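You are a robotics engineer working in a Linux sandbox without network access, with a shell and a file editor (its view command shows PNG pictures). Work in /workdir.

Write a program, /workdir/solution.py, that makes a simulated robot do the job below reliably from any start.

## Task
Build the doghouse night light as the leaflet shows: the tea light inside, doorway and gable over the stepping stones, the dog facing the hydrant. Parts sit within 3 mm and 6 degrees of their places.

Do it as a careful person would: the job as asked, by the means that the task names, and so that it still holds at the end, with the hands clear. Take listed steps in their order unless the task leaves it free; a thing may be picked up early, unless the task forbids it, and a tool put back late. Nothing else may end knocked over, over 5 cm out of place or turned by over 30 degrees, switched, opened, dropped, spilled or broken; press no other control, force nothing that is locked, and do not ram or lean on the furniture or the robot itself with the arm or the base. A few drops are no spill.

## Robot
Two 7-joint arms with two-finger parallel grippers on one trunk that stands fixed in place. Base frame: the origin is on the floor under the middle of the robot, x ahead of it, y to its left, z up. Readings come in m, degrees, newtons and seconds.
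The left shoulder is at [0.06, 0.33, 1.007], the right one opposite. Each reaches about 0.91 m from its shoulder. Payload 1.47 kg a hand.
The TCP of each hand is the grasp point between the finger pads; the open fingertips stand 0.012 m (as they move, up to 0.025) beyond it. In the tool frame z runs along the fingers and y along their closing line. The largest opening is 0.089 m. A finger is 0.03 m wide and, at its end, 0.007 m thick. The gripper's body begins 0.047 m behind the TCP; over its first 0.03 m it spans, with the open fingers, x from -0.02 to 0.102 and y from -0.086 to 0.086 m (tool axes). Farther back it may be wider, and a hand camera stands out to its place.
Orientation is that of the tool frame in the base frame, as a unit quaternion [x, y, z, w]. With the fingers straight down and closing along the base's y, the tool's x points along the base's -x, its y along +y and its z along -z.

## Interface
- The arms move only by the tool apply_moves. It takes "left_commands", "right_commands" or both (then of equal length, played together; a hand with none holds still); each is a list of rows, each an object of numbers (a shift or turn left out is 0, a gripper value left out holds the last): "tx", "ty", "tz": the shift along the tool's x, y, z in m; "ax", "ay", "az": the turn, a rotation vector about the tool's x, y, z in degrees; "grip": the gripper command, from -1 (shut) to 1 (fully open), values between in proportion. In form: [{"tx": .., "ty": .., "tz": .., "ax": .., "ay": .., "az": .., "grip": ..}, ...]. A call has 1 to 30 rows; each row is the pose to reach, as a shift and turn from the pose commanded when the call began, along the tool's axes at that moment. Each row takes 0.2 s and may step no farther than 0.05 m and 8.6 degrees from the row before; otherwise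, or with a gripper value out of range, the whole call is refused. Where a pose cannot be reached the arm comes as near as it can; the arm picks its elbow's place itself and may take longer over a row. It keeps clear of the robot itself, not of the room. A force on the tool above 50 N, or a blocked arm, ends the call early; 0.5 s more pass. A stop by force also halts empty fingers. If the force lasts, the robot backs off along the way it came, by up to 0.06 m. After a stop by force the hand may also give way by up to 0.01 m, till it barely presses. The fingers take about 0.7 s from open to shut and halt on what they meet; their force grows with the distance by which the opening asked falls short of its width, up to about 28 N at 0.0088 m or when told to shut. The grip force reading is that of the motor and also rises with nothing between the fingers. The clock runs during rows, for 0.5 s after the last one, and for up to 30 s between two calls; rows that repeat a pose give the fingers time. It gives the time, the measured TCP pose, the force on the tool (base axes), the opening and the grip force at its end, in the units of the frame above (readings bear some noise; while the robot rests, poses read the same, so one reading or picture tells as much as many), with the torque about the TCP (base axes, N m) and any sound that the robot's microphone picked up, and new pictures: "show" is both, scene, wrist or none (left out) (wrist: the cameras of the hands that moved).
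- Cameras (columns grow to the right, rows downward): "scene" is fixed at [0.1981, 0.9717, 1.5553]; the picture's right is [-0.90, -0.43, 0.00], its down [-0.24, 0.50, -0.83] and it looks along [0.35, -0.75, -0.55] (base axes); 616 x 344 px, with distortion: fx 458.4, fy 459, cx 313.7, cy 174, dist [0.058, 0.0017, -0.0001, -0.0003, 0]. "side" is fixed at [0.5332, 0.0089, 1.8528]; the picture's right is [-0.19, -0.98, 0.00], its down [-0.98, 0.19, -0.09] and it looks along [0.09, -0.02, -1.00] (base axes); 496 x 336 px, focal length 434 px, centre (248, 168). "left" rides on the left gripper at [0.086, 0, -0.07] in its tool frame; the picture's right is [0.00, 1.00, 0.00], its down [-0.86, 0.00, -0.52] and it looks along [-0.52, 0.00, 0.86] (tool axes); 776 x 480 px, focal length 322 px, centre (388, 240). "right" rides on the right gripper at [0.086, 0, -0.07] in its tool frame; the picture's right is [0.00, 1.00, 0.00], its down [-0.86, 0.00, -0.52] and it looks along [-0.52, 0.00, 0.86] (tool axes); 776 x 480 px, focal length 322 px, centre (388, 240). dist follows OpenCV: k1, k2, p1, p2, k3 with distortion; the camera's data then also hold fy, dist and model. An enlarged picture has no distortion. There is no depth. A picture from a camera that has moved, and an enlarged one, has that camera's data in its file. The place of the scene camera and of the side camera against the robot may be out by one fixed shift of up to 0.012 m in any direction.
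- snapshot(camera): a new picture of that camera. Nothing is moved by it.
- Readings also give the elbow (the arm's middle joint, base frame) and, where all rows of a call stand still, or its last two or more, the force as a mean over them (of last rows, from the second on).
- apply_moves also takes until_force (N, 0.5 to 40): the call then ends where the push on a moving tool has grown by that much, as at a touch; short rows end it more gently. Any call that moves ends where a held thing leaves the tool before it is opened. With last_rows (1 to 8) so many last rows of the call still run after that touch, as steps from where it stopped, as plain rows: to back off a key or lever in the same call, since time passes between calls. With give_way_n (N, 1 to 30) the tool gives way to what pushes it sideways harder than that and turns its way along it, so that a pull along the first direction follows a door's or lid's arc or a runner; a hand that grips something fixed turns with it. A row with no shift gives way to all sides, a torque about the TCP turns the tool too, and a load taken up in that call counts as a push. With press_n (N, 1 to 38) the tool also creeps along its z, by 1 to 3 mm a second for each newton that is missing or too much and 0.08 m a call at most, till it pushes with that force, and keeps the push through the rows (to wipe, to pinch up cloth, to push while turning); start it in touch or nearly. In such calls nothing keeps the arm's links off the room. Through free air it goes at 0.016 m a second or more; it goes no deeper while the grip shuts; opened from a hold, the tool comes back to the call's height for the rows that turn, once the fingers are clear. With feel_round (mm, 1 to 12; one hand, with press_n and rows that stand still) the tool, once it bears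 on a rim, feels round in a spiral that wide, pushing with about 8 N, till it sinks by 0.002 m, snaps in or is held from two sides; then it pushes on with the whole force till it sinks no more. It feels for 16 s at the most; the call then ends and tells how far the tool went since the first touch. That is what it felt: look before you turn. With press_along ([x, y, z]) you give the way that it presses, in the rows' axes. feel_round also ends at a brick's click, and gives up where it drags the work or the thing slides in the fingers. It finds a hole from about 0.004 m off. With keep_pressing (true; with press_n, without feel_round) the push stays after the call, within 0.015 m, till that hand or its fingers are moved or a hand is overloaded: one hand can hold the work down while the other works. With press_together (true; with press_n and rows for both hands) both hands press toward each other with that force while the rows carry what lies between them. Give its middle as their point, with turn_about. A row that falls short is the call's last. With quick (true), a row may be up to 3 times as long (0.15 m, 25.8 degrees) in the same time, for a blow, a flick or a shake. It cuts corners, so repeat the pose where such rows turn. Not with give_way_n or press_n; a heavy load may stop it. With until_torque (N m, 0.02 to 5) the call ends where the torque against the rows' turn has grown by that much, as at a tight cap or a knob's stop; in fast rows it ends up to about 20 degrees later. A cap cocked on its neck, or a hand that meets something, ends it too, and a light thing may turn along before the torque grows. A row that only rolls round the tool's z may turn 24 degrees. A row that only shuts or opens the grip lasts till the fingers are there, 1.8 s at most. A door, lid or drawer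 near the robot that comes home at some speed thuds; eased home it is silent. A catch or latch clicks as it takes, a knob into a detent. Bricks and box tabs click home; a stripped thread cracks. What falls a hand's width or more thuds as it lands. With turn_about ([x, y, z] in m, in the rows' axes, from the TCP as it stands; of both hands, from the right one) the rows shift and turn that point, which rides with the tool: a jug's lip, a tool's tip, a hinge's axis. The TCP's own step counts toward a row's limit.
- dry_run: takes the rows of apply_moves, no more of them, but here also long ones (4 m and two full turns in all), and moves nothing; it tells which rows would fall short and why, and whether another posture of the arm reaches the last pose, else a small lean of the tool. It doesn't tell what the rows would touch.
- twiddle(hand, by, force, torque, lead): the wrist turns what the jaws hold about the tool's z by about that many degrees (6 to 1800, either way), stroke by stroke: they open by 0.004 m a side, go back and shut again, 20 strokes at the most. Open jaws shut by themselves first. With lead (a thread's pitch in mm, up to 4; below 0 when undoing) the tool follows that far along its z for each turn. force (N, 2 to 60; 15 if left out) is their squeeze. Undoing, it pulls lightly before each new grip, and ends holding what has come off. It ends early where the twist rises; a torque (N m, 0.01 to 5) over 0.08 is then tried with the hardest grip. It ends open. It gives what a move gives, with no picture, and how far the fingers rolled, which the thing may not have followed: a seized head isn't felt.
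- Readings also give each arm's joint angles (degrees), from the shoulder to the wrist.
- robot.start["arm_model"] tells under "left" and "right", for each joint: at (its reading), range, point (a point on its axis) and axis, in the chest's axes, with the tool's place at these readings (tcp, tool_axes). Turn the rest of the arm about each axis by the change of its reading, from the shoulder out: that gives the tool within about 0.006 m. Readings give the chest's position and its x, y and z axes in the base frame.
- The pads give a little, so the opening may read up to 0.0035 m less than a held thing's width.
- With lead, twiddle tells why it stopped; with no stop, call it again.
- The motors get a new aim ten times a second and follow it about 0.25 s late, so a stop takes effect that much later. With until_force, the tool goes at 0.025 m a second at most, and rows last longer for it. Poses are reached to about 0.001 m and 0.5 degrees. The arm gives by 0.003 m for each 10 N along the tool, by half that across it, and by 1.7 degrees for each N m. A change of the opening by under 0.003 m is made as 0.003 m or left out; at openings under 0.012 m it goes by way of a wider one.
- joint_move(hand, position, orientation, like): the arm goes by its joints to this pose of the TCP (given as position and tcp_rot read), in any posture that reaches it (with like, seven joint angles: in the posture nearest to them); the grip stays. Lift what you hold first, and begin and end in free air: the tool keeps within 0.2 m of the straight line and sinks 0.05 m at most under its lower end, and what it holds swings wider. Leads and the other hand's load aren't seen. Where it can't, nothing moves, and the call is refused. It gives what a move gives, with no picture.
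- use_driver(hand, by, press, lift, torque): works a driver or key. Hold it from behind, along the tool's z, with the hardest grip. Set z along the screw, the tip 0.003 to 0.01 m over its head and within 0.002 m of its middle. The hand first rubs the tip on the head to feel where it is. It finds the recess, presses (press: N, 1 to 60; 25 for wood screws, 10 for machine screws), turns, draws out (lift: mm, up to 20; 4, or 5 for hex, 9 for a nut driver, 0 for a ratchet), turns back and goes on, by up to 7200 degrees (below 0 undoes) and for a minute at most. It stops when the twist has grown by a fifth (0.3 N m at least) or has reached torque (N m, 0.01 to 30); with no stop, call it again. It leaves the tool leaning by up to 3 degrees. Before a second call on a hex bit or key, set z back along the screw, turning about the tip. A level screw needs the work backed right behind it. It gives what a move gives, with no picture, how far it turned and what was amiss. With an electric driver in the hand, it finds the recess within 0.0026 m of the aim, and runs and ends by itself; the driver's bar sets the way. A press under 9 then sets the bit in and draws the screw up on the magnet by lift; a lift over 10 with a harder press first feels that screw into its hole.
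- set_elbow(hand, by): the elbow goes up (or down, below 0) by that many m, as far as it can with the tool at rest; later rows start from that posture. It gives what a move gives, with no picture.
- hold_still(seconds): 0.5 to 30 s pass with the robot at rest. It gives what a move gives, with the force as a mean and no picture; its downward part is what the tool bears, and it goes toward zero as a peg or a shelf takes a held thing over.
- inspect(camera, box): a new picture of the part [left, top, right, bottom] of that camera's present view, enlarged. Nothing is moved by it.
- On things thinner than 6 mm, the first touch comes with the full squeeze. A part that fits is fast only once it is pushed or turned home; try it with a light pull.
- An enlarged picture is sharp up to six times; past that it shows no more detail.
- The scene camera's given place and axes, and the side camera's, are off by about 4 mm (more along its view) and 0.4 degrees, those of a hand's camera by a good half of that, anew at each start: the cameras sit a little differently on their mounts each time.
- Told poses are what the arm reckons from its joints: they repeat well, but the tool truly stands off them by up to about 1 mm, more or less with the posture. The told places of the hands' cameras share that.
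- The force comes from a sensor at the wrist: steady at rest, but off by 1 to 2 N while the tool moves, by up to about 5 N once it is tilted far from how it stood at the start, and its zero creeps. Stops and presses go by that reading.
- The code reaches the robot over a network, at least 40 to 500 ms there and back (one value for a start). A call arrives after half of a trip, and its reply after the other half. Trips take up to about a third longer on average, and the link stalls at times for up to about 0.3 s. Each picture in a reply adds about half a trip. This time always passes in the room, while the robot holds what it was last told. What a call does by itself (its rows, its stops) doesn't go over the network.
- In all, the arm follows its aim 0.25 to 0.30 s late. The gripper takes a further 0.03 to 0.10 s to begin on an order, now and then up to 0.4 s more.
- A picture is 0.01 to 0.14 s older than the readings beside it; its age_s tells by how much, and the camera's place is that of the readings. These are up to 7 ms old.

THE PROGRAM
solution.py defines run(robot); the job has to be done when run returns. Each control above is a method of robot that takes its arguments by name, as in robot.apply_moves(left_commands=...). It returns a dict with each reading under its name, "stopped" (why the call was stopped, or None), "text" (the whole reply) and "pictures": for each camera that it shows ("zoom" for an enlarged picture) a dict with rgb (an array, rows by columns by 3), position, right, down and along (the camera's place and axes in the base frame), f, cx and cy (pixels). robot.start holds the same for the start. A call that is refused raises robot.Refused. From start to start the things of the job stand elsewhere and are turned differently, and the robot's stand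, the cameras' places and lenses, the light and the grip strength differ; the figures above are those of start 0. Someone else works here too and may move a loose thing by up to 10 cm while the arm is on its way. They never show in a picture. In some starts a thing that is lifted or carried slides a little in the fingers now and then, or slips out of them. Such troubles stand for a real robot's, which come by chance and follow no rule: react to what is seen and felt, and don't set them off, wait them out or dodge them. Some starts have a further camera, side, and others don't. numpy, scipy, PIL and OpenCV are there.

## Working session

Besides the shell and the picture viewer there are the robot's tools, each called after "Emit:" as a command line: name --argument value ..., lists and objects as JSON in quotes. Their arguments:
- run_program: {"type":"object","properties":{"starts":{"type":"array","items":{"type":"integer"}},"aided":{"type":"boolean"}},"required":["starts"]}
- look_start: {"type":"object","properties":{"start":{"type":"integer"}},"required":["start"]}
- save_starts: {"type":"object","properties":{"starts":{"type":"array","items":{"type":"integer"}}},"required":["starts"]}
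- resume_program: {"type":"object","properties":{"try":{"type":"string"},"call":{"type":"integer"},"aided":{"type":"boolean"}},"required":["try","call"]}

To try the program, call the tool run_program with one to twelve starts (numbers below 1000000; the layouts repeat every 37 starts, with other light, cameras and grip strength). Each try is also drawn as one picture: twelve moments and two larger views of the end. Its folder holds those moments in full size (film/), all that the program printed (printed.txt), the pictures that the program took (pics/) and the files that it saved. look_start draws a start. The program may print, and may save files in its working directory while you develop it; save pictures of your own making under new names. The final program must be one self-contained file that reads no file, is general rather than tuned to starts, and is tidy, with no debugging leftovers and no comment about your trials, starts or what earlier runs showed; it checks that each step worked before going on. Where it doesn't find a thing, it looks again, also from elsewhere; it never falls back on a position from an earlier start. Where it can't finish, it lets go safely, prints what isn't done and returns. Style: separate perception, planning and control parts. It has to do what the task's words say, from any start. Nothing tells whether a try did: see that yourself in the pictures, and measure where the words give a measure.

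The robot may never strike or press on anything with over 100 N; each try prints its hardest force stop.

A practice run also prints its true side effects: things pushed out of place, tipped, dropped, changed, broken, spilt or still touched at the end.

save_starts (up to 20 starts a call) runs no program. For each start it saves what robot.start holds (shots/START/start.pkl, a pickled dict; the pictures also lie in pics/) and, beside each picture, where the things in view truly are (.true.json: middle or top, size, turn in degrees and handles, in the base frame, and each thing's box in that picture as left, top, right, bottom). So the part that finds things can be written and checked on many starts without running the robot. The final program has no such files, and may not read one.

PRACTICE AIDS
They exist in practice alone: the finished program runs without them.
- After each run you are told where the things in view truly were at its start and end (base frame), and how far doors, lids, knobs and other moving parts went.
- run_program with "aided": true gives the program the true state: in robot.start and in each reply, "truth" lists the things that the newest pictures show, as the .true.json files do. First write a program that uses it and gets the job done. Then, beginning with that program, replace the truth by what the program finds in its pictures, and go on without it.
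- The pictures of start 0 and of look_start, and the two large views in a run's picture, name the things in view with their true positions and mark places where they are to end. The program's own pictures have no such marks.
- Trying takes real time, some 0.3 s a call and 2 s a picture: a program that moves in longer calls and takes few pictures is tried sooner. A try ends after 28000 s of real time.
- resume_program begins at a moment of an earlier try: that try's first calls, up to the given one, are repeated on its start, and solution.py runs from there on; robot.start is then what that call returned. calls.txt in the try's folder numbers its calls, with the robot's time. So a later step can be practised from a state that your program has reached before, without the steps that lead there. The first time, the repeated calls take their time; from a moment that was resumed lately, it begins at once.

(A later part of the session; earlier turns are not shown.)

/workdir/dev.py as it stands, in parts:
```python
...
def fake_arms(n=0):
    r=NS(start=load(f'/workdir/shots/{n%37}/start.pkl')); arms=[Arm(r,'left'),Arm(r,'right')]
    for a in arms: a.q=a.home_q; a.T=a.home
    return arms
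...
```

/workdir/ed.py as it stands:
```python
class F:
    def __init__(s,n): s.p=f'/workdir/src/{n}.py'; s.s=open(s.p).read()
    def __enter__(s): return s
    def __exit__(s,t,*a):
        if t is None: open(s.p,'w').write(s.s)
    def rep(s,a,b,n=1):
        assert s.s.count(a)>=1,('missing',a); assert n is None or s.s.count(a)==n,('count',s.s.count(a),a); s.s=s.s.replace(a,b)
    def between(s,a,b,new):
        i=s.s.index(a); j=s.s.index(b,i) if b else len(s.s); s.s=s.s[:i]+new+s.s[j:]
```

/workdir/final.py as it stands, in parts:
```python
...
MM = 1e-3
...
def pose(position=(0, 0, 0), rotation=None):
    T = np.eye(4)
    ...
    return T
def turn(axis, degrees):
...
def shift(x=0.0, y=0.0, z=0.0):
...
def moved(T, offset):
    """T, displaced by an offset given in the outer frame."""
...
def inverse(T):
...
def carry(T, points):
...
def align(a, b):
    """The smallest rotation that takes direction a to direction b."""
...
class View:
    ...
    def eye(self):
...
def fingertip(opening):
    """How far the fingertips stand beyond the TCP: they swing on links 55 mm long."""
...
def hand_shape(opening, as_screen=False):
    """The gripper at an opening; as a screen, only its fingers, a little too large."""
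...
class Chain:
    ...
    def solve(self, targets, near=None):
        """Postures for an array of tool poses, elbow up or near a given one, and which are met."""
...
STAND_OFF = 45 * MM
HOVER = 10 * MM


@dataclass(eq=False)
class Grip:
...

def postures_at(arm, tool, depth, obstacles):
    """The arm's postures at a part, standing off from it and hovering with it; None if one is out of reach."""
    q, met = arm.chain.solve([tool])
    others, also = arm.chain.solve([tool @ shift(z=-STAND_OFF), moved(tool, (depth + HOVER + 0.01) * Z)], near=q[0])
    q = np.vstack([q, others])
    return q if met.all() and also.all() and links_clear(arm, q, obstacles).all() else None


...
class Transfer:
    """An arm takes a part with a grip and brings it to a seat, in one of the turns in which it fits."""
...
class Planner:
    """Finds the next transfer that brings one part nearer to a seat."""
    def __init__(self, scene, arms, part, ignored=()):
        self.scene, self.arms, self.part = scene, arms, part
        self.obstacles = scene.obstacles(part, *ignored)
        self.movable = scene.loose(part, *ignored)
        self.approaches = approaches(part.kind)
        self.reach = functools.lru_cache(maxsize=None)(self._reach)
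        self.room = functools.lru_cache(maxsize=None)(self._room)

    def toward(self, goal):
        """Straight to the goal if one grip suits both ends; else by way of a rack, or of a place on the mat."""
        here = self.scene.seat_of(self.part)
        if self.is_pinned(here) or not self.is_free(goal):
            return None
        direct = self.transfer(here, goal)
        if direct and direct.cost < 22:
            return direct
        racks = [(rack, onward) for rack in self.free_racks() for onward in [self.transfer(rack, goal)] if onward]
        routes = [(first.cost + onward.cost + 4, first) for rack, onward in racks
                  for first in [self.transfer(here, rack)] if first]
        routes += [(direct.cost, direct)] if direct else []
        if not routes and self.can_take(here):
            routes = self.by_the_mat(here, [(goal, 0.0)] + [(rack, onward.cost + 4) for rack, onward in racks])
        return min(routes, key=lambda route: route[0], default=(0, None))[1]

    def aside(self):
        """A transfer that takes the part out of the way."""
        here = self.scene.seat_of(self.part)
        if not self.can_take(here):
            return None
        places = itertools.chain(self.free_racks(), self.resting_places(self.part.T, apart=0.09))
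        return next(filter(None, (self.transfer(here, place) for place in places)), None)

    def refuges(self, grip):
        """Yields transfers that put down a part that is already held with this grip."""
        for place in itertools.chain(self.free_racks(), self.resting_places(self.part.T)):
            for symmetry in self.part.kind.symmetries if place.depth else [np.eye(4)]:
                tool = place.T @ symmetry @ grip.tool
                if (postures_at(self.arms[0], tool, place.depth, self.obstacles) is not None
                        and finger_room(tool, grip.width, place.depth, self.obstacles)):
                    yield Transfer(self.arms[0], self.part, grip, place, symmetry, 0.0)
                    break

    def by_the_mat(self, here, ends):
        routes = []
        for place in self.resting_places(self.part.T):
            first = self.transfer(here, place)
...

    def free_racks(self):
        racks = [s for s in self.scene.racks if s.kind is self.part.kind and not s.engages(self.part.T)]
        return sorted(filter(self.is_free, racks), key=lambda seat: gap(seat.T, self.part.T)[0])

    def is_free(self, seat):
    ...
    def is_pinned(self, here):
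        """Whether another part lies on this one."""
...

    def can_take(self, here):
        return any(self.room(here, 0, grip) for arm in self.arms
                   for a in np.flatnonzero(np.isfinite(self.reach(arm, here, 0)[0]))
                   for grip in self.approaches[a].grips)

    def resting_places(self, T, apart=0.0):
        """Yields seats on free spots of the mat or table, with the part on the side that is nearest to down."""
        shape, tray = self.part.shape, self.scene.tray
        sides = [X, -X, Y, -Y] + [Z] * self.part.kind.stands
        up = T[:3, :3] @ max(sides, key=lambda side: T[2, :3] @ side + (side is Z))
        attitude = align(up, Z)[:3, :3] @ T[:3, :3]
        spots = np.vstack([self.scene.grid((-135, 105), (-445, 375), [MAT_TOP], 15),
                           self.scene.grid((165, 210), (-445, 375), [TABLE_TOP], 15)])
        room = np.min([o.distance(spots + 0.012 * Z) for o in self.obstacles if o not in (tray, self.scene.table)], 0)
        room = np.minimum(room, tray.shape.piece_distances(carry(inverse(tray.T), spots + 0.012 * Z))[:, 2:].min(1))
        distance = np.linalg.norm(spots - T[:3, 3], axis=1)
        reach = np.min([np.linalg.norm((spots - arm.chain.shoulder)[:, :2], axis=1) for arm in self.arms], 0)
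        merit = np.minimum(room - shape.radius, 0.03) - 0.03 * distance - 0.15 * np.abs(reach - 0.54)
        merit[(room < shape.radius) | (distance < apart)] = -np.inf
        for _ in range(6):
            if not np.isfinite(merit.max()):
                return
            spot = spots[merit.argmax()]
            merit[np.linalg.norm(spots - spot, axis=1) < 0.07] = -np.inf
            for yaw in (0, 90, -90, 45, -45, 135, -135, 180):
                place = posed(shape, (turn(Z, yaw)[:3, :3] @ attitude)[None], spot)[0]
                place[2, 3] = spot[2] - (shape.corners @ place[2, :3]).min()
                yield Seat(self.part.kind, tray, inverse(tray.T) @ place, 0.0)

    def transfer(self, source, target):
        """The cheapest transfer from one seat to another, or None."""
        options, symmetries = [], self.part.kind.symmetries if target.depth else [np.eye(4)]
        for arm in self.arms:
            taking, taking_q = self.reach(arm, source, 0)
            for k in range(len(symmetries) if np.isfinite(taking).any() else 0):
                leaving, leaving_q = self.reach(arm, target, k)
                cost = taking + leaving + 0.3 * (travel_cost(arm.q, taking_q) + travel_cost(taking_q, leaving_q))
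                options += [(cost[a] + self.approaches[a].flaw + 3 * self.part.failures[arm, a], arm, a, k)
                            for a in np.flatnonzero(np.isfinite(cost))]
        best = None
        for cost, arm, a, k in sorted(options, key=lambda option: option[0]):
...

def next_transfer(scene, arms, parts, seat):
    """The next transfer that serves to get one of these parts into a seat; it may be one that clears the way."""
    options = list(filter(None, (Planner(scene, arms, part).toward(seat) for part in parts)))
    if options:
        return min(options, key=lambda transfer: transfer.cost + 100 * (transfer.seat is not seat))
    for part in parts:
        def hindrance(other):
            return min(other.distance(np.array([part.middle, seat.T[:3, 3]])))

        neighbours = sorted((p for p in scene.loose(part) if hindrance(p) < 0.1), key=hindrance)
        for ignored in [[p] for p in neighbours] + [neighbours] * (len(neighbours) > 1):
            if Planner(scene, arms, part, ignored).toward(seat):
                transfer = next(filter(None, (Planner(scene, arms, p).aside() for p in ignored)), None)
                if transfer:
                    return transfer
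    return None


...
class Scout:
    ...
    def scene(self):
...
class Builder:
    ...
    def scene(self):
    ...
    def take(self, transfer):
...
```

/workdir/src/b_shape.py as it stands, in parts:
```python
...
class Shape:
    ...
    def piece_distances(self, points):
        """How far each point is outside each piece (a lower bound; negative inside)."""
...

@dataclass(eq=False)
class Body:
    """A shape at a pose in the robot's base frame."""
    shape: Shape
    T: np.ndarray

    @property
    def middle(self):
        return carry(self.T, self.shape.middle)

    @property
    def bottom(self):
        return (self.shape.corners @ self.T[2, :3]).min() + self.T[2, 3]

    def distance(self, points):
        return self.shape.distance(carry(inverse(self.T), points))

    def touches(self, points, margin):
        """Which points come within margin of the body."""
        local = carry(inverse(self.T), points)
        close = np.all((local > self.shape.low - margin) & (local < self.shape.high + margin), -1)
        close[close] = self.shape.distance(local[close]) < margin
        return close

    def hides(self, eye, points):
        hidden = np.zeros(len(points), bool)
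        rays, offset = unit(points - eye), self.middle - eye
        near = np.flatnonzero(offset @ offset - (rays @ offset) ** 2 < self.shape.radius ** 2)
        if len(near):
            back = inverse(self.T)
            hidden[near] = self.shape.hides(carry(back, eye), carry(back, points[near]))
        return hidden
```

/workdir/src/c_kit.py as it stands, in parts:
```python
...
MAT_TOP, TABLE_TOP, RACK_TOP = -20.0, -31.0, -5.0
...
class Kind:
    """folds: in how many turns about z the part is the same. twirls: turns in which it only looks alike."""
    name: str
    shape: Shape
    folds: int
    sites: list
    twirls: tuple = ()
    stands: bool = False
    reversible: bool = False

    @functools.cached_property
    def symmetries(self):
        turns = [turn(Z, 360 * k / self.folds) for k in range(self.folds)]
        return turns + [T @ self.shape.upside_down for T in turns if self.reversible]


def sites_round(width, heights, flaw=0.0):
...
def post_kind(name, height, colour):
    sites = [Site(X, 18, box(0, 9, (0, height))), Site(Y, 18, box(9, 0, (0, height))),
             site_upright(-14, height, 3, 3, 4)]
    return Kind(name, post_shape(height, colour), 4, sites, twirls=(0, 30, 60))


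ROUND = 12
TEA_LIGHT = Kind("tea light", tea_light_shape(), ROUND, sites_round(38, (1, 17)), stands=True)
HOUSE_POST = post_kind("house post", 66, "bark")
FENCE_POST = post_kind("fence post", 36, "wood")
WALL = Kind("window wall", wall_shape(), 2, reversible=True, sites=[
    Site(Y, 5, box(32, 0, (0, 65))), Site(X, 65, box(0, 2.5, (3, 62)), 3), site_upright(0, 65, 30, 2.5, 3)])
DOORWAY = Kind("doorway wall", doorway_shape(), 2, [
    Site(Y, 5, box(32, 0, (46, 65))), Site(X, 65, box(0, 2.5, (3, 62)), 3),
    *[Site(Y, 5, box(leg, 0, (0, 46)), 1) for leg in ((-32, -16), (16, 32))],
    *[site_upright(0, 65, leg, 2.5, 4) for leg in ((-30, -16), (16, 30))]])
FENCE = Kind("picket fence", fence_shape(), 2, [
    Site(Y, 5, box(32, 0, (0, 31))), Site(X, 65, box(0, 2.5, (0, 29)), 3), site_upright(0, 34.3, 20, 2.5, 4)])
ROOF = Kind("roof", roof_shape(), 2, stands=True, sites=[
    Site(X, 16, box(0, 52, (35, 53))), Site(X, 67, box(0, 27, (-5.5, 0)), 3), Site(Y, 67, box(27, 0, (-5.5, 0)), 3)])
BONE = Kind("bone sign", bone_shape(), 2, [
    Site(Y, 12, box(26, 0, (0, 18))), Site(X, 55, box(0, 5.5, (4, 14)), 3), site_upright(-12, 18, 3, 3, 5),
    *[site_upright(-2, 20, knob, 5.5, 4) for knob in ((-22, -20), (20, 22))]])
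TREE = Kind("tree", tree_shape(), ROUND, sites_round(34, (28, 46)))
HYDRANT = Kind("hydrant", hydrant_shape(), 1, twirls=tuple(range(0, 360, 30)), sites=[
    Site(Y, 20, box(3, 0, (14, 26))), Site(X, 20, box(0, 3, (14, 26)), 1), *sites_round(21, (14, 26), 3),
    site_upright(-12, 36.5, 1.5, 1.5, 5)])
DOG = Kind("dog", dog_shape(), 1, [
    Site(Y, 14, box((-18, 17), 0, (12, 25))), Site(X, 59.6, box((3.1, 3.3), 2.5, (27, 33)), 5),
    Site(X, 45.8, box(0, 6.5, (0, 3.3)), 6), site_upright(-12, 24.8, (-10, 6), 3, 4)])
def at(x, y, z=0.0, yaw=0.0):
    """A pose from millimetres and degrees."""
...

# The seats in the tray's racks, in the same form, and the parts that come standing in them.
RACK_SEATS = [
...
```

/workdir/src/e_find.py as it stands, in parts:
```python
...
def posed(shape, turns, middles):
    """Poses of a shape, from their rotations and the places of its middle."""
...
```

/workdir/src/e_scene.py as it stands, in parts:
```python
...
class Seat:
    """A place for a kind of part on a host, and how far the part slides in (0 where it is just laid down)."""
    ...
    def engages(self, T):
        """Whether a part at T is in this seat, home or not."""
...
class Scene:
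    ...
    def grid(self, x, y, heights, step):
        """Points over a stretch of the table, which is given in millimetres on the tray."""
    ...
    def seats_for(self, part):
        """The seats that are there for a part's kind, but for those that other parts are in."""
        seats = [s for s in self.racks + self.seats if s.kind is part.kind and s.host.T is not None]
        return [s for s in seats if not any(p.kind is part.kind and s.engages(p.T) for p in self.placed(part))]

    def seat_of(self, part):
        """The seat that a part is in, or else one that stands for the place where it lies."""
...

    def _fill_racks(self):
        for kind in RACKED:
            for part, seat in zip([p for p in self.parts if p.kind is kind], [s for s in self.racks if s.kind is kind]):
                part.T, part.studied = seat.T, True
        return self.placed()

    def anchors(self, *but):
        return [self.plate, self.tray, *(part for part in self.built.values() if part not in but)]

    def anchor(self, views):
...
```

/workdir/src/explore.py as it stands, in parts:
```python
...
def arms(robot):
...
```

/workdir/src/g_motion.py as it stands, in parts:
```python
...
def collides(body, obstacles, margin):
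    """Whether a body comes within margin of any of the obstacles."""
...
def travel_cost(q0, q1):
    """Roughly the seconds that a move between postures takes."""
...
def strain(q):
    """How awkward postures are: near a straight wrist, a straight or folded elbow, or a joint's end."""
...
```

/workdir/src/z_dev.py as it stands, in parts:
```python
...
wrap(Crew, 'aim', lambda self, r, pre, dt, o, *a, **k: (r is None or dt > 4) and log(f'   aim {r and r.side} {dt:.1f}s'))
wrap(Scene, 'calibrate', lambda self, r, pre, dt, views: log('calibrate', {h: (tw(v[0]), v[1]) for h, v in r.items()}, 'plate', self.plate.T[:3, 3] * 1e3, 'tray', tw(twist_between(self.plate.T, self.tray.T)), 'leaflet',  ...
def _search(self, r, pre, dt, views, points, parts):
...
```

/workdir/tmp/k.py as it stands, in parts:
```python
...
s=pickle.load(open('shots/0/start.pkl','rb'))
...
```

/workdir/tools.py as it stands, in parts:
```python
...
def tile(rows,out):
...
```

```bash
cd /workdir && cat > tmp/e2.py <<'E'
from ed import F
with F('c_kit') as f:
    f.rep('''    """folds: in how many turns about z the part is the same. twirls: turns in which it only looks alike."""
''','''    """folds: in how many turns about z the part is the same. twirls: turns in which it only looks alike.

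    ups: the directions that may point up when the part is laid down on the mat.
    """
''')
    f.rep("    stands: bool = False\n","    ups: tuple = (Y, -Y)\n")
    f.rep("4, sites, twirls=(0, 30, 60))","4, sites, twirls=(0, 30, 60), ups=ANY_SIDE)")
    f.rep("ROUND = 12\n","ROUND = 12\nANY_SIDE = (X, -X, Y, -Y)\n")
    f.rep("(1, 17)), stands=True)","(1, 17)), ups=(Z, Y, -Y, X, -X))")
    f.rep("2, stands=True, sites","2, ups=(Z, Y, -Y), sites")
    f.rep("sites_round(34, (28, 46)))","sites_round(34, (28, 46)), ups=ANY_SIDE)")
    f.rep("range(0, 360, 30)), sites=[","range(0, 360, 30)), ups=ANY_SIDE, sites=[")
    f.between("# The seats in the tray's racks",None,'''# The parts that come standing in the tray's racks, and all seats that the racks offer; in the same form.
POST_HOLES = [at(95, y, RACK_TOP + 2) for y in range(-195, -446, -50)]
PANEL_SLOTS = [at(x, y, -18.3, 90) for x in (90, 5) for y in (150, 245, 340)] + [at(-85, 150, -18.3, 90)]
BONE_HOLE = at(-85, 340, RACK_TOP + 2, 90)
RACKED = [*[(HOUSE_POST, T) for T in POST_HOLES[:4]], *zip([WALL] * 3 + [DOORWAY] + [FENCE] * 3, PANEL_SLOTS),
          (BONE, BONE_HOLE)]
RACK_SEATS = [
    *[(kind, T, 12) for kind in (HOUSE_POST, FENCE_POST) for T in POST_HOLES],
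    *[(kind, T, 13.3) for kind in (WALL, DOORWAY, FENCE) for T in PANEL_SLOTS],
    (BONE, BONE_HOLE, 10),
    *[(DOG, at(-85, 245, RACK_TOP, yaw), 12) for yaw in (90, -90)],
    *[(kind, at(5, y, RACK_TOP, yaw), 12) for y in (-357, -423)
      for kind, yaw in ((TREE, 0), (HYDRANT, 0), (HYDRANT, 120), (HYDRANT, 240))],
]
''')
    f.rep("# The parts that come standing in the tray's racks, and all seats that the racks offer; in the same form.","# The parts that come standing in the tray's racks; and, in the form of the steps, all seats in the racks.")
with F('e_scene') as f:
    f.between("    def _fill_racks(self):","    def anchors(",'''    def _fill_racks(self):
        spare = list(self.parts)
        for kind, T in RACKED:
            part = next(part for part in spare if part.kind is kind)
            part.T, part.studied = self.tray.T @ T, True
            spare.remove(part)
        return self.placed()

''')
    f.rep("if not any(p.kind is part.kind and s.engages(p.T) for p in self.placed(part))]","if not any(s.engages(p.T) for p in self.placed(part))]")
with F('z_dev') as f:
    f.rep("p.kind in RACKED","p.kind in dict(RACKED)")
with F('h_plan') as f:
    f.between("@dataclass(eq=False)\nclass Grip","def postures_at",'''@dataclass(eq=False)
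class Grip:
    """The tool's pose in the frame of a part, and the width between the jaws."""
    tool: np.ndarray
    width: float


class Approach:
    """One attitude of the hand at a site of a part; its grips differ in where the pads lie."""

    def __init__(self, kind, site, side, lean):
        self.part, self.site, self.width = Body(kind.shape, np.eye(4)), site, site.width * MM
        axis, ahead = side * site.axis, Y if site.axis is Z else -Z
        self.attitude = turn(axis, lean) @ pose(rotation=np.column_stack([np.cross(axis, ahead), axis, ahead]))
        self.tool = moved(self.attitude, site.patch.mean(0) * MM) @ shift(z=-15 * MM)

    @functools.cached_property
    def grips(self):
        """Tool poses and their flaws, best first. A good grip covers much of the patch, well inside the pads."""
        corners = self.site.patch @ self.attitude[:3, :3]
        sides = corners[[4, 2, 1]] - corners[0]
        counts = np.clip(np.ceil(1.5 * np.linalg.norm(sides, axis=1)), 1, 24).astype(int)
        x, y, z = (corners[0] + (np.indices(counts).reshape(3, -1).T + 0.5) / counts @ sides).T
        steps = np.ptp(x) // 6 + 4
        bite, middle = (a.reshape(-1, 1) for a in np.meshgrid(np.r_[2.4, 3.4, 4.4, 6:45:2],
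                                                               x.mean() + 3 * np.arange(-steps, steps + 1)))
        behind, inside = corners[:, 2].min() + bite - z, 14.5 - np.abs(x - middle)
        inset = np.minimum(np.minimum(behind, inside), 0.7 * (behind + inside - 1.5)) * (behind < 22)
        good = inset.max(1) > 2
        bite, middle, inset = bite[good, 0], middle[good, 0], inset[good]
        share = (inset > 0) / (inset > 0).sum(1, keepdims=True)
        spread = np.sqrt(np.abs(share @ (x * x + z * z) - (share @ x) ** 2 - (share @ z) ** 2))
        balance = self.part.shape.middle @ self.attitude[:3, 0] / MM
        flaws = (self.site.flaw + 12 / (spread + 0.5) + (7 / inset.max(1)) ** 2 + bite / 60
                 + np.abs(share @ x - middle) / 8 + np.abs(middle - balance) / 25)
        tools = np.tile(np.eye(4), (len(flaws), 1, 1))
        tools[:, :3, 3] = np.column_stack([middle, np.full(len(bite), y.mean()), corners[:, 2].min() + bite]) * MM
        order = np.argsort(flaws)
        return self.attitude @ tools[order] @ shift(z=-fingertip(self.width)), flaws[order]

    def fits(self, tool):
        """Whether the hand can come to a grip without meeting the part elsewhere."""
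        return not any(collides(Body(hand_shape(self.width + extra * MM), tool @ shift(z=-back * MM)), [self.part], 0.0)
                       for extra, back in ((1.2, 0), (8, 15), (8, 30)))


@functools.lru_cache(maxsize=None)
def approaches(kind):
    return [Approach(kind, site, side, lean) for site in kind.sites for side in (1, -1)
            for lean in range(-165, 181, 15)]


def unhindered(tools, width, obstacles):
    """A quick test of many tool poses: whether the hand's tips and corners keep off the obstacles."""
    hands = hand_shape(width), hand_shape(width + 8 * MM)
    points = np.vstack([p for hand in hands for p in (hand.corners, hand.probes[hand.probes[:, 2] > 0.008][::2])])
    obstacles = [o for o in obstacles if o.distance(tools[:1, :3, 3])[0] < 0.2]
    left = np.arange(len(tools))
    for batch in np.array_split(points[np.argsort(-points[:, 2])], 6):
        for obstacle in obstacles:
            placed = batch @ tools[left, :3, :3].transpose(0, 2, 1) + tools[left, None, :3, 3] + SKIM * Z
            left = left[~obstacle.touches(placed, ROOM).any(1)]
    return np.isin(np.arange(len(tools)), left)


def finger_room(tool, width, depth, obstacles, margin=ROOM):
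    """The opening with which the hand can come to a part, and go off with or without it; or None."""
    tool = moved(tool, SKIM * Z)
    if any(collides(Body(hand_shape(width), moved(tool, rise * Z)), obstacles, margin)
           for rise in np.arange(0, depth + HOVER, 12 * MM)):
        return None
    for opening in width + np.array((14, 8)) * MM:
        if not any(collides(Body(hand_shape(opening), tool @ shift(z=-back)), obstacles, margin + 0.04 * back)
                   for back in np.linspace(0, STAND_OFF, 4)):
            return opening
    return None


def release_room(tool, width, depth, obstacles):
    """How far above its place a part has to be let go for the fingers' sake, and their opening; or None."""
    for short in np.arange(0, min(0.7 * depth or 0.012, 0.02), 1.5 * MM):
        opening = finger_room(moved(tool, short * Z), width, depth - short, obstacles, margin=0.0)
        if opening:
            return short, opening
    return None


''')
    f.rep("HOVER = 10 * MM\n","HOVER = 10 * MM\nROOM = 1.3 * MM\nSKIM = 0.8 * MM  # by so much the fingers may come nearer to what lies below them\n")
    f.between("        self.reach = functools","    def free_racks",'''        self.reach = functools.lru_cache(maxsize=None)(self._reach)
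        self.open_grips = functools.lru_cache(maxsize=None)(self._open_grips)
        self.room = functools.lru_cache(maxsize=None)(self._room)

    def toward(self, goal):
        """Straight to the goal if one grip suits both ends; else by way of a rack, or of a place on the mat."""
        here = self.scene.seat_of(self.part)
        if self.is_pinned(here) or not self.is_free(goal):
            return None
        direct = self.transfer(here, goal)
        if (direct and direct.cost < 12) or not self.can_take(here):
            return direct
        racks = [(rack, onward.cost + DETOUR) for rack in self.free_racks()[:4]
                 for onward in [self.transfer(rack, goal)] if onward]
        routes = [(first.cost + rest, first) for rack, rest in racks for first in [self.transfer(here, rack)] if first]
        routes += [(direct.cost, direct)] if direct else []
        if all(cost > 45 for cost, _ in routes):
            routes += self.by_the_mat(here, [(goal, 0.0), *racks])
        return min(routes, key=lambda route: route[0], default=(0, None))[1]

    def aside(self, apart=0.09):
        """A transfer that takes the part out of the way, to where it is easy to take."""
        here = self.scene.seat_of(self.part)
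        if not self.can_take(here):
            return None
        places = itertools.chain(self.free_racks(), self.resting_places(apart=apart))
        options = itertools.islice(filter(None, (self.transfer(here, place) for place in places)), 6)
        return min(options, key=lambda transfer: transfer.cost - 10 * (transfer.seat.depth > 0), default=None)

    def refuges(self, grip):
        """Yields transfers that put down a part that is already held with this grip."""
        for place in itertools.chain(self.free_racks(), self.resting_places()):
            for symmetry in self.part.kind.symmetries if place.depth else [np.eye(4)]:
                tool = place.T @ symmetry @ grip.tool
                if (postures_at(self.arms[0], tool, place.depth, self.obstacles) is not None
                        and release_room(moved(tool, -2 * MM * Z), grip.width, place.depth, self.obstacles)):
                    yield Transfer(self.arms[0], self.part, grip, place, symmetry, 0.0)
                    break

    def by_the_mat(self, here, ends):
        routes = []
        for place in self.resting_places():
            first = self.transfer(here, place)
            if first:
                routes += [(first.cost + DETOUR + onward.cost + rest, first) for end, rest in ends
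                           for onward in [self.transfer(place, end)] if onward]
            if len({route[1].seat for route in routes}) > 3:
                break
        return routes

''')
    f.rep("ROOM = 1.3 * MM\n","DETOUR = 4.0\nROOM = 1.3 * MM\n")
    f.between("    def can_take(self","def next_transfer",'''    def can_take(self, here):
        costs = np.min([self.reach(arm, here, 0)[0] for arm in self.arms], 0)
        return any(self.grip_for(a, [(here, 0)]) for a in np.argsort(costs) if np.isfinite(costs[a]))

    def free_spots(self, apart=0.0):
        """Yields spots of the mat or table with room for the part, well within reach, roomiest first."""
        radius, tray = self.part.shape.radius, self.scene.tray
        spots = np.vstack([self.scene.grid((-135, 105), (-445, 375), [MAT_TOP], 15),
                           self.scene.grid((165, 210), (-445, 375), [TABLE_TOP], 15)])
        room = np.min([o.distance(spots + 0.012 * Z) for o in self.obstacles if o not in (tray, self.scene.table)], 0)
        room = np.minimum(room, tray.shape.piece_distances(carry(inverse(tray.T), spots + 0.012 * Z))[:, 2:].min(1))
        distance = np.linalg.norm(spots - self.part.middle, axis=1)
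        reach = np.min([np.linalg.norm((spots - arm.chain.shoulder)[:, :2], axis=1) for arm in self.arms], 0)
        merit = np.minimum(room - radius, 0.03) - 0.03 * distance - 0.15 * np.abs(reach - 0.54)
        merit[(room < 0.8 * radius) | (distance < apart)] = -np.inf
        for _ in range(6):
            if np.isfinite(merit.max()):
                spot = spots[merit.argmax()]
                merit[np.linalg.norm(spots - spot, axis=1) < 0.07] = -np.inf
                yield spot

    def resting_places(self, apart=0.0, as_it_is=False):
        """Yields seats on free spots, with the part tipped onto the nearest of the sides that it rests on."""
        shape, tray, R = self.part.shape, self.scene.tray, self.part.T[:3, :3]
        ups = [R[2]] if as_it_is else sorted(self.part.kind.ups, key=lambda up: -R[2] @ up - (up is Z))[:2]
        for up, spot in itertools.product(ups, list(self.free_spots(apart))):
            for yaw in (0, 90, -90, 45, -45, 135, -135, 180):
                place = posed(shape, ((turn(Z, yaw) @ align(R @ up, Z))[:3, :3] @ R)[None], spot)[0]
                place[2, 3] = spot[2] - (shape.corners @ place[2, :3]).min()
                if not collides(Body(shape, moved(place, 2 * MM * Z)), self.obstacles, MM):
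                    yield Seat(self.part.kind, tray, inverse(tray.T) @ place, 0.0)

    def transfer(self, source, target):
        """The cheapest transfer from one seat to another, or None."""
        options, symmetries = [], self.part.kind.symmetries if target.depth else [np.eye(4)]
        for arm in self.arms:
            taking, taking_q = self.reach(arm, source, 0)
            for k in range(len(symmetries) if np.isfinite(taking).any() else 0):
                leaving, leaving_q = self.reach(arm, target, k)
                cost = taking + leaving + 0.3 * (travel_cost(arm.q, taking_q) + travel_cost(taking_q, leaving_q))
                options += [(cost[a] + 3 * self.part.failures[arm, a], arm, a, k)
                            for a in np.flatnonzero(np.isfinite(cost))]
        best = None
        for cost, arm, a, k in sorted(options, key=lambda option: option[0] + self.approaches[option[2]].grips[1][0]):
            found = self.grip_for(a, [(source, 0), (target, k)], best.cost - cost - 0.3 if best else np.inf)
            if found:
                grip, flaw = found
                ends = [(source.T, source.depth), (target.T @ symmetries[k], target.depth)]
                if all(postures_at(arm, T @ grip.tool, depth, self.obstacles) is not None for T, depth in ends):
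                    best = Transfer(arm, self.part, grip, target, symmetries[k], cost + flaw, (arm, a))
        return best

    def grip_for(self, a, ends, limit=np.inf):
        """The best grip of an approach that has room at all ends (seat and symmetry), and its flaw; or None."""
        approach = self.approaches[a]
        tools, flaws = approach.grips
        left = flaws < limit
        for seat, k in ends:
            if left.any():
                left &= self.open_grips(seat, k, a)
        for _ in range(5):
            if not left.any():
                break
            i = left.argmax()
            if all(self.room(seat, k, a, i) for seat, k in ends) and approach.fits(tools[i]):
                return Grip(tools[i], approach.width), flaws[i]
            left &= np.linalg.norm(tools[:, :3, 3] - tools[i, :3, 3], axis=1) > 6.5 * MM
        return None

    def _reach(self, arm, seat, k):
        """For each approach to the part in a seat: its cost to the arm (infinite if out of reach) and its posture."""
        tools = seat.T @ self.part.kind.symmetries[k] @ np.array([a.tool for a in self.approaches])
        lean, slant = np.degrees(np.arccos(np.clip(-tools[:, 2, 2], -1, 1))), np.abs(tools[:, 2, 1])
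        cost, q = np.full(len(tools), np.inf), np.zeros((len(tools), 7))
        steep = np.flatnonzero((lean < 80) & (slant < 0.8))
        if len(steep):
            q[steep], met = arm.chain.solve(tools[steep])
            cost[steep[met]] = (strain(q) + (lean / 35) ** 2 + 4 * slant)[steep[met]]
        return cost, q

    def _open_grips(self, seat, k, a):
        approach = self.approaches[a]
        return unhindered(seat.T @ self.part.kind.symmetries[k] @ approach.grips[0], approach.width, self.obstacles)

    def _room(self, seat, k, a, i):
        tool = seat.T @ self.part.kind.symmetries[k] @ self.approaches[a].grips[0][i]
        return finger_room(tool, self.approaches[a].width, seat.depth, self.obstacles)


''')
    f.rep('''                if transfer:
                    return transfer
    return None
''','''                if transfer:
                    return transfer
    return next(filter(None, (Planner(scene, arms, part).aside(apart=0.03) for part in parts)), None)
''')
E
python3 tmp/e2.py; sed -i 's/a.q=a.home_q; a.T=a.home/a.q=a.home_q; a.told=a.home/' dev.py; timeout 500 python3 tmp/t4.py 0 2 25
```

```text
0:  tea:r6/21/0 hous:r4/15 hous:r4 hous:r4 hous:r4 wind:l4/15(3s) wind:l4 wind:l4 door:l3 fenc:r3 fenc:r5/15 pick:r4 pick:l3 pick:l4/15 roof:r4 bone:l3 tree:r6/15 dog:l5/15 hydr:r10 13s
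2:  tea:r5 hous:r4/15 hous:r3 hous:r3 hous:r3 wind:l3 wind:l4 wind:l4 door:l3 fenc:r4 fenc:l4/15 pick:l3 pick:l3 pick:l4 roof:r5/12/15 bone:l3 tree:r11/30/60 dog:l8/16 hydr:r9/15 11s
25:  tea:r5 hous:r4/15 hous:r4 hous:r4 hous:r3 wind:l3 wind:l4 wind:l4 door:l3 fenc:r4/15 fenc:r5/15 pick:l3 pick:l3 pick:l3 roof:r4 bone:l3 tree:r5/14(2s) dog>MAT:l13(5s) dog>RACK:l19/45 dog:l4/15 hydr:r14/14(5s) 21s
```

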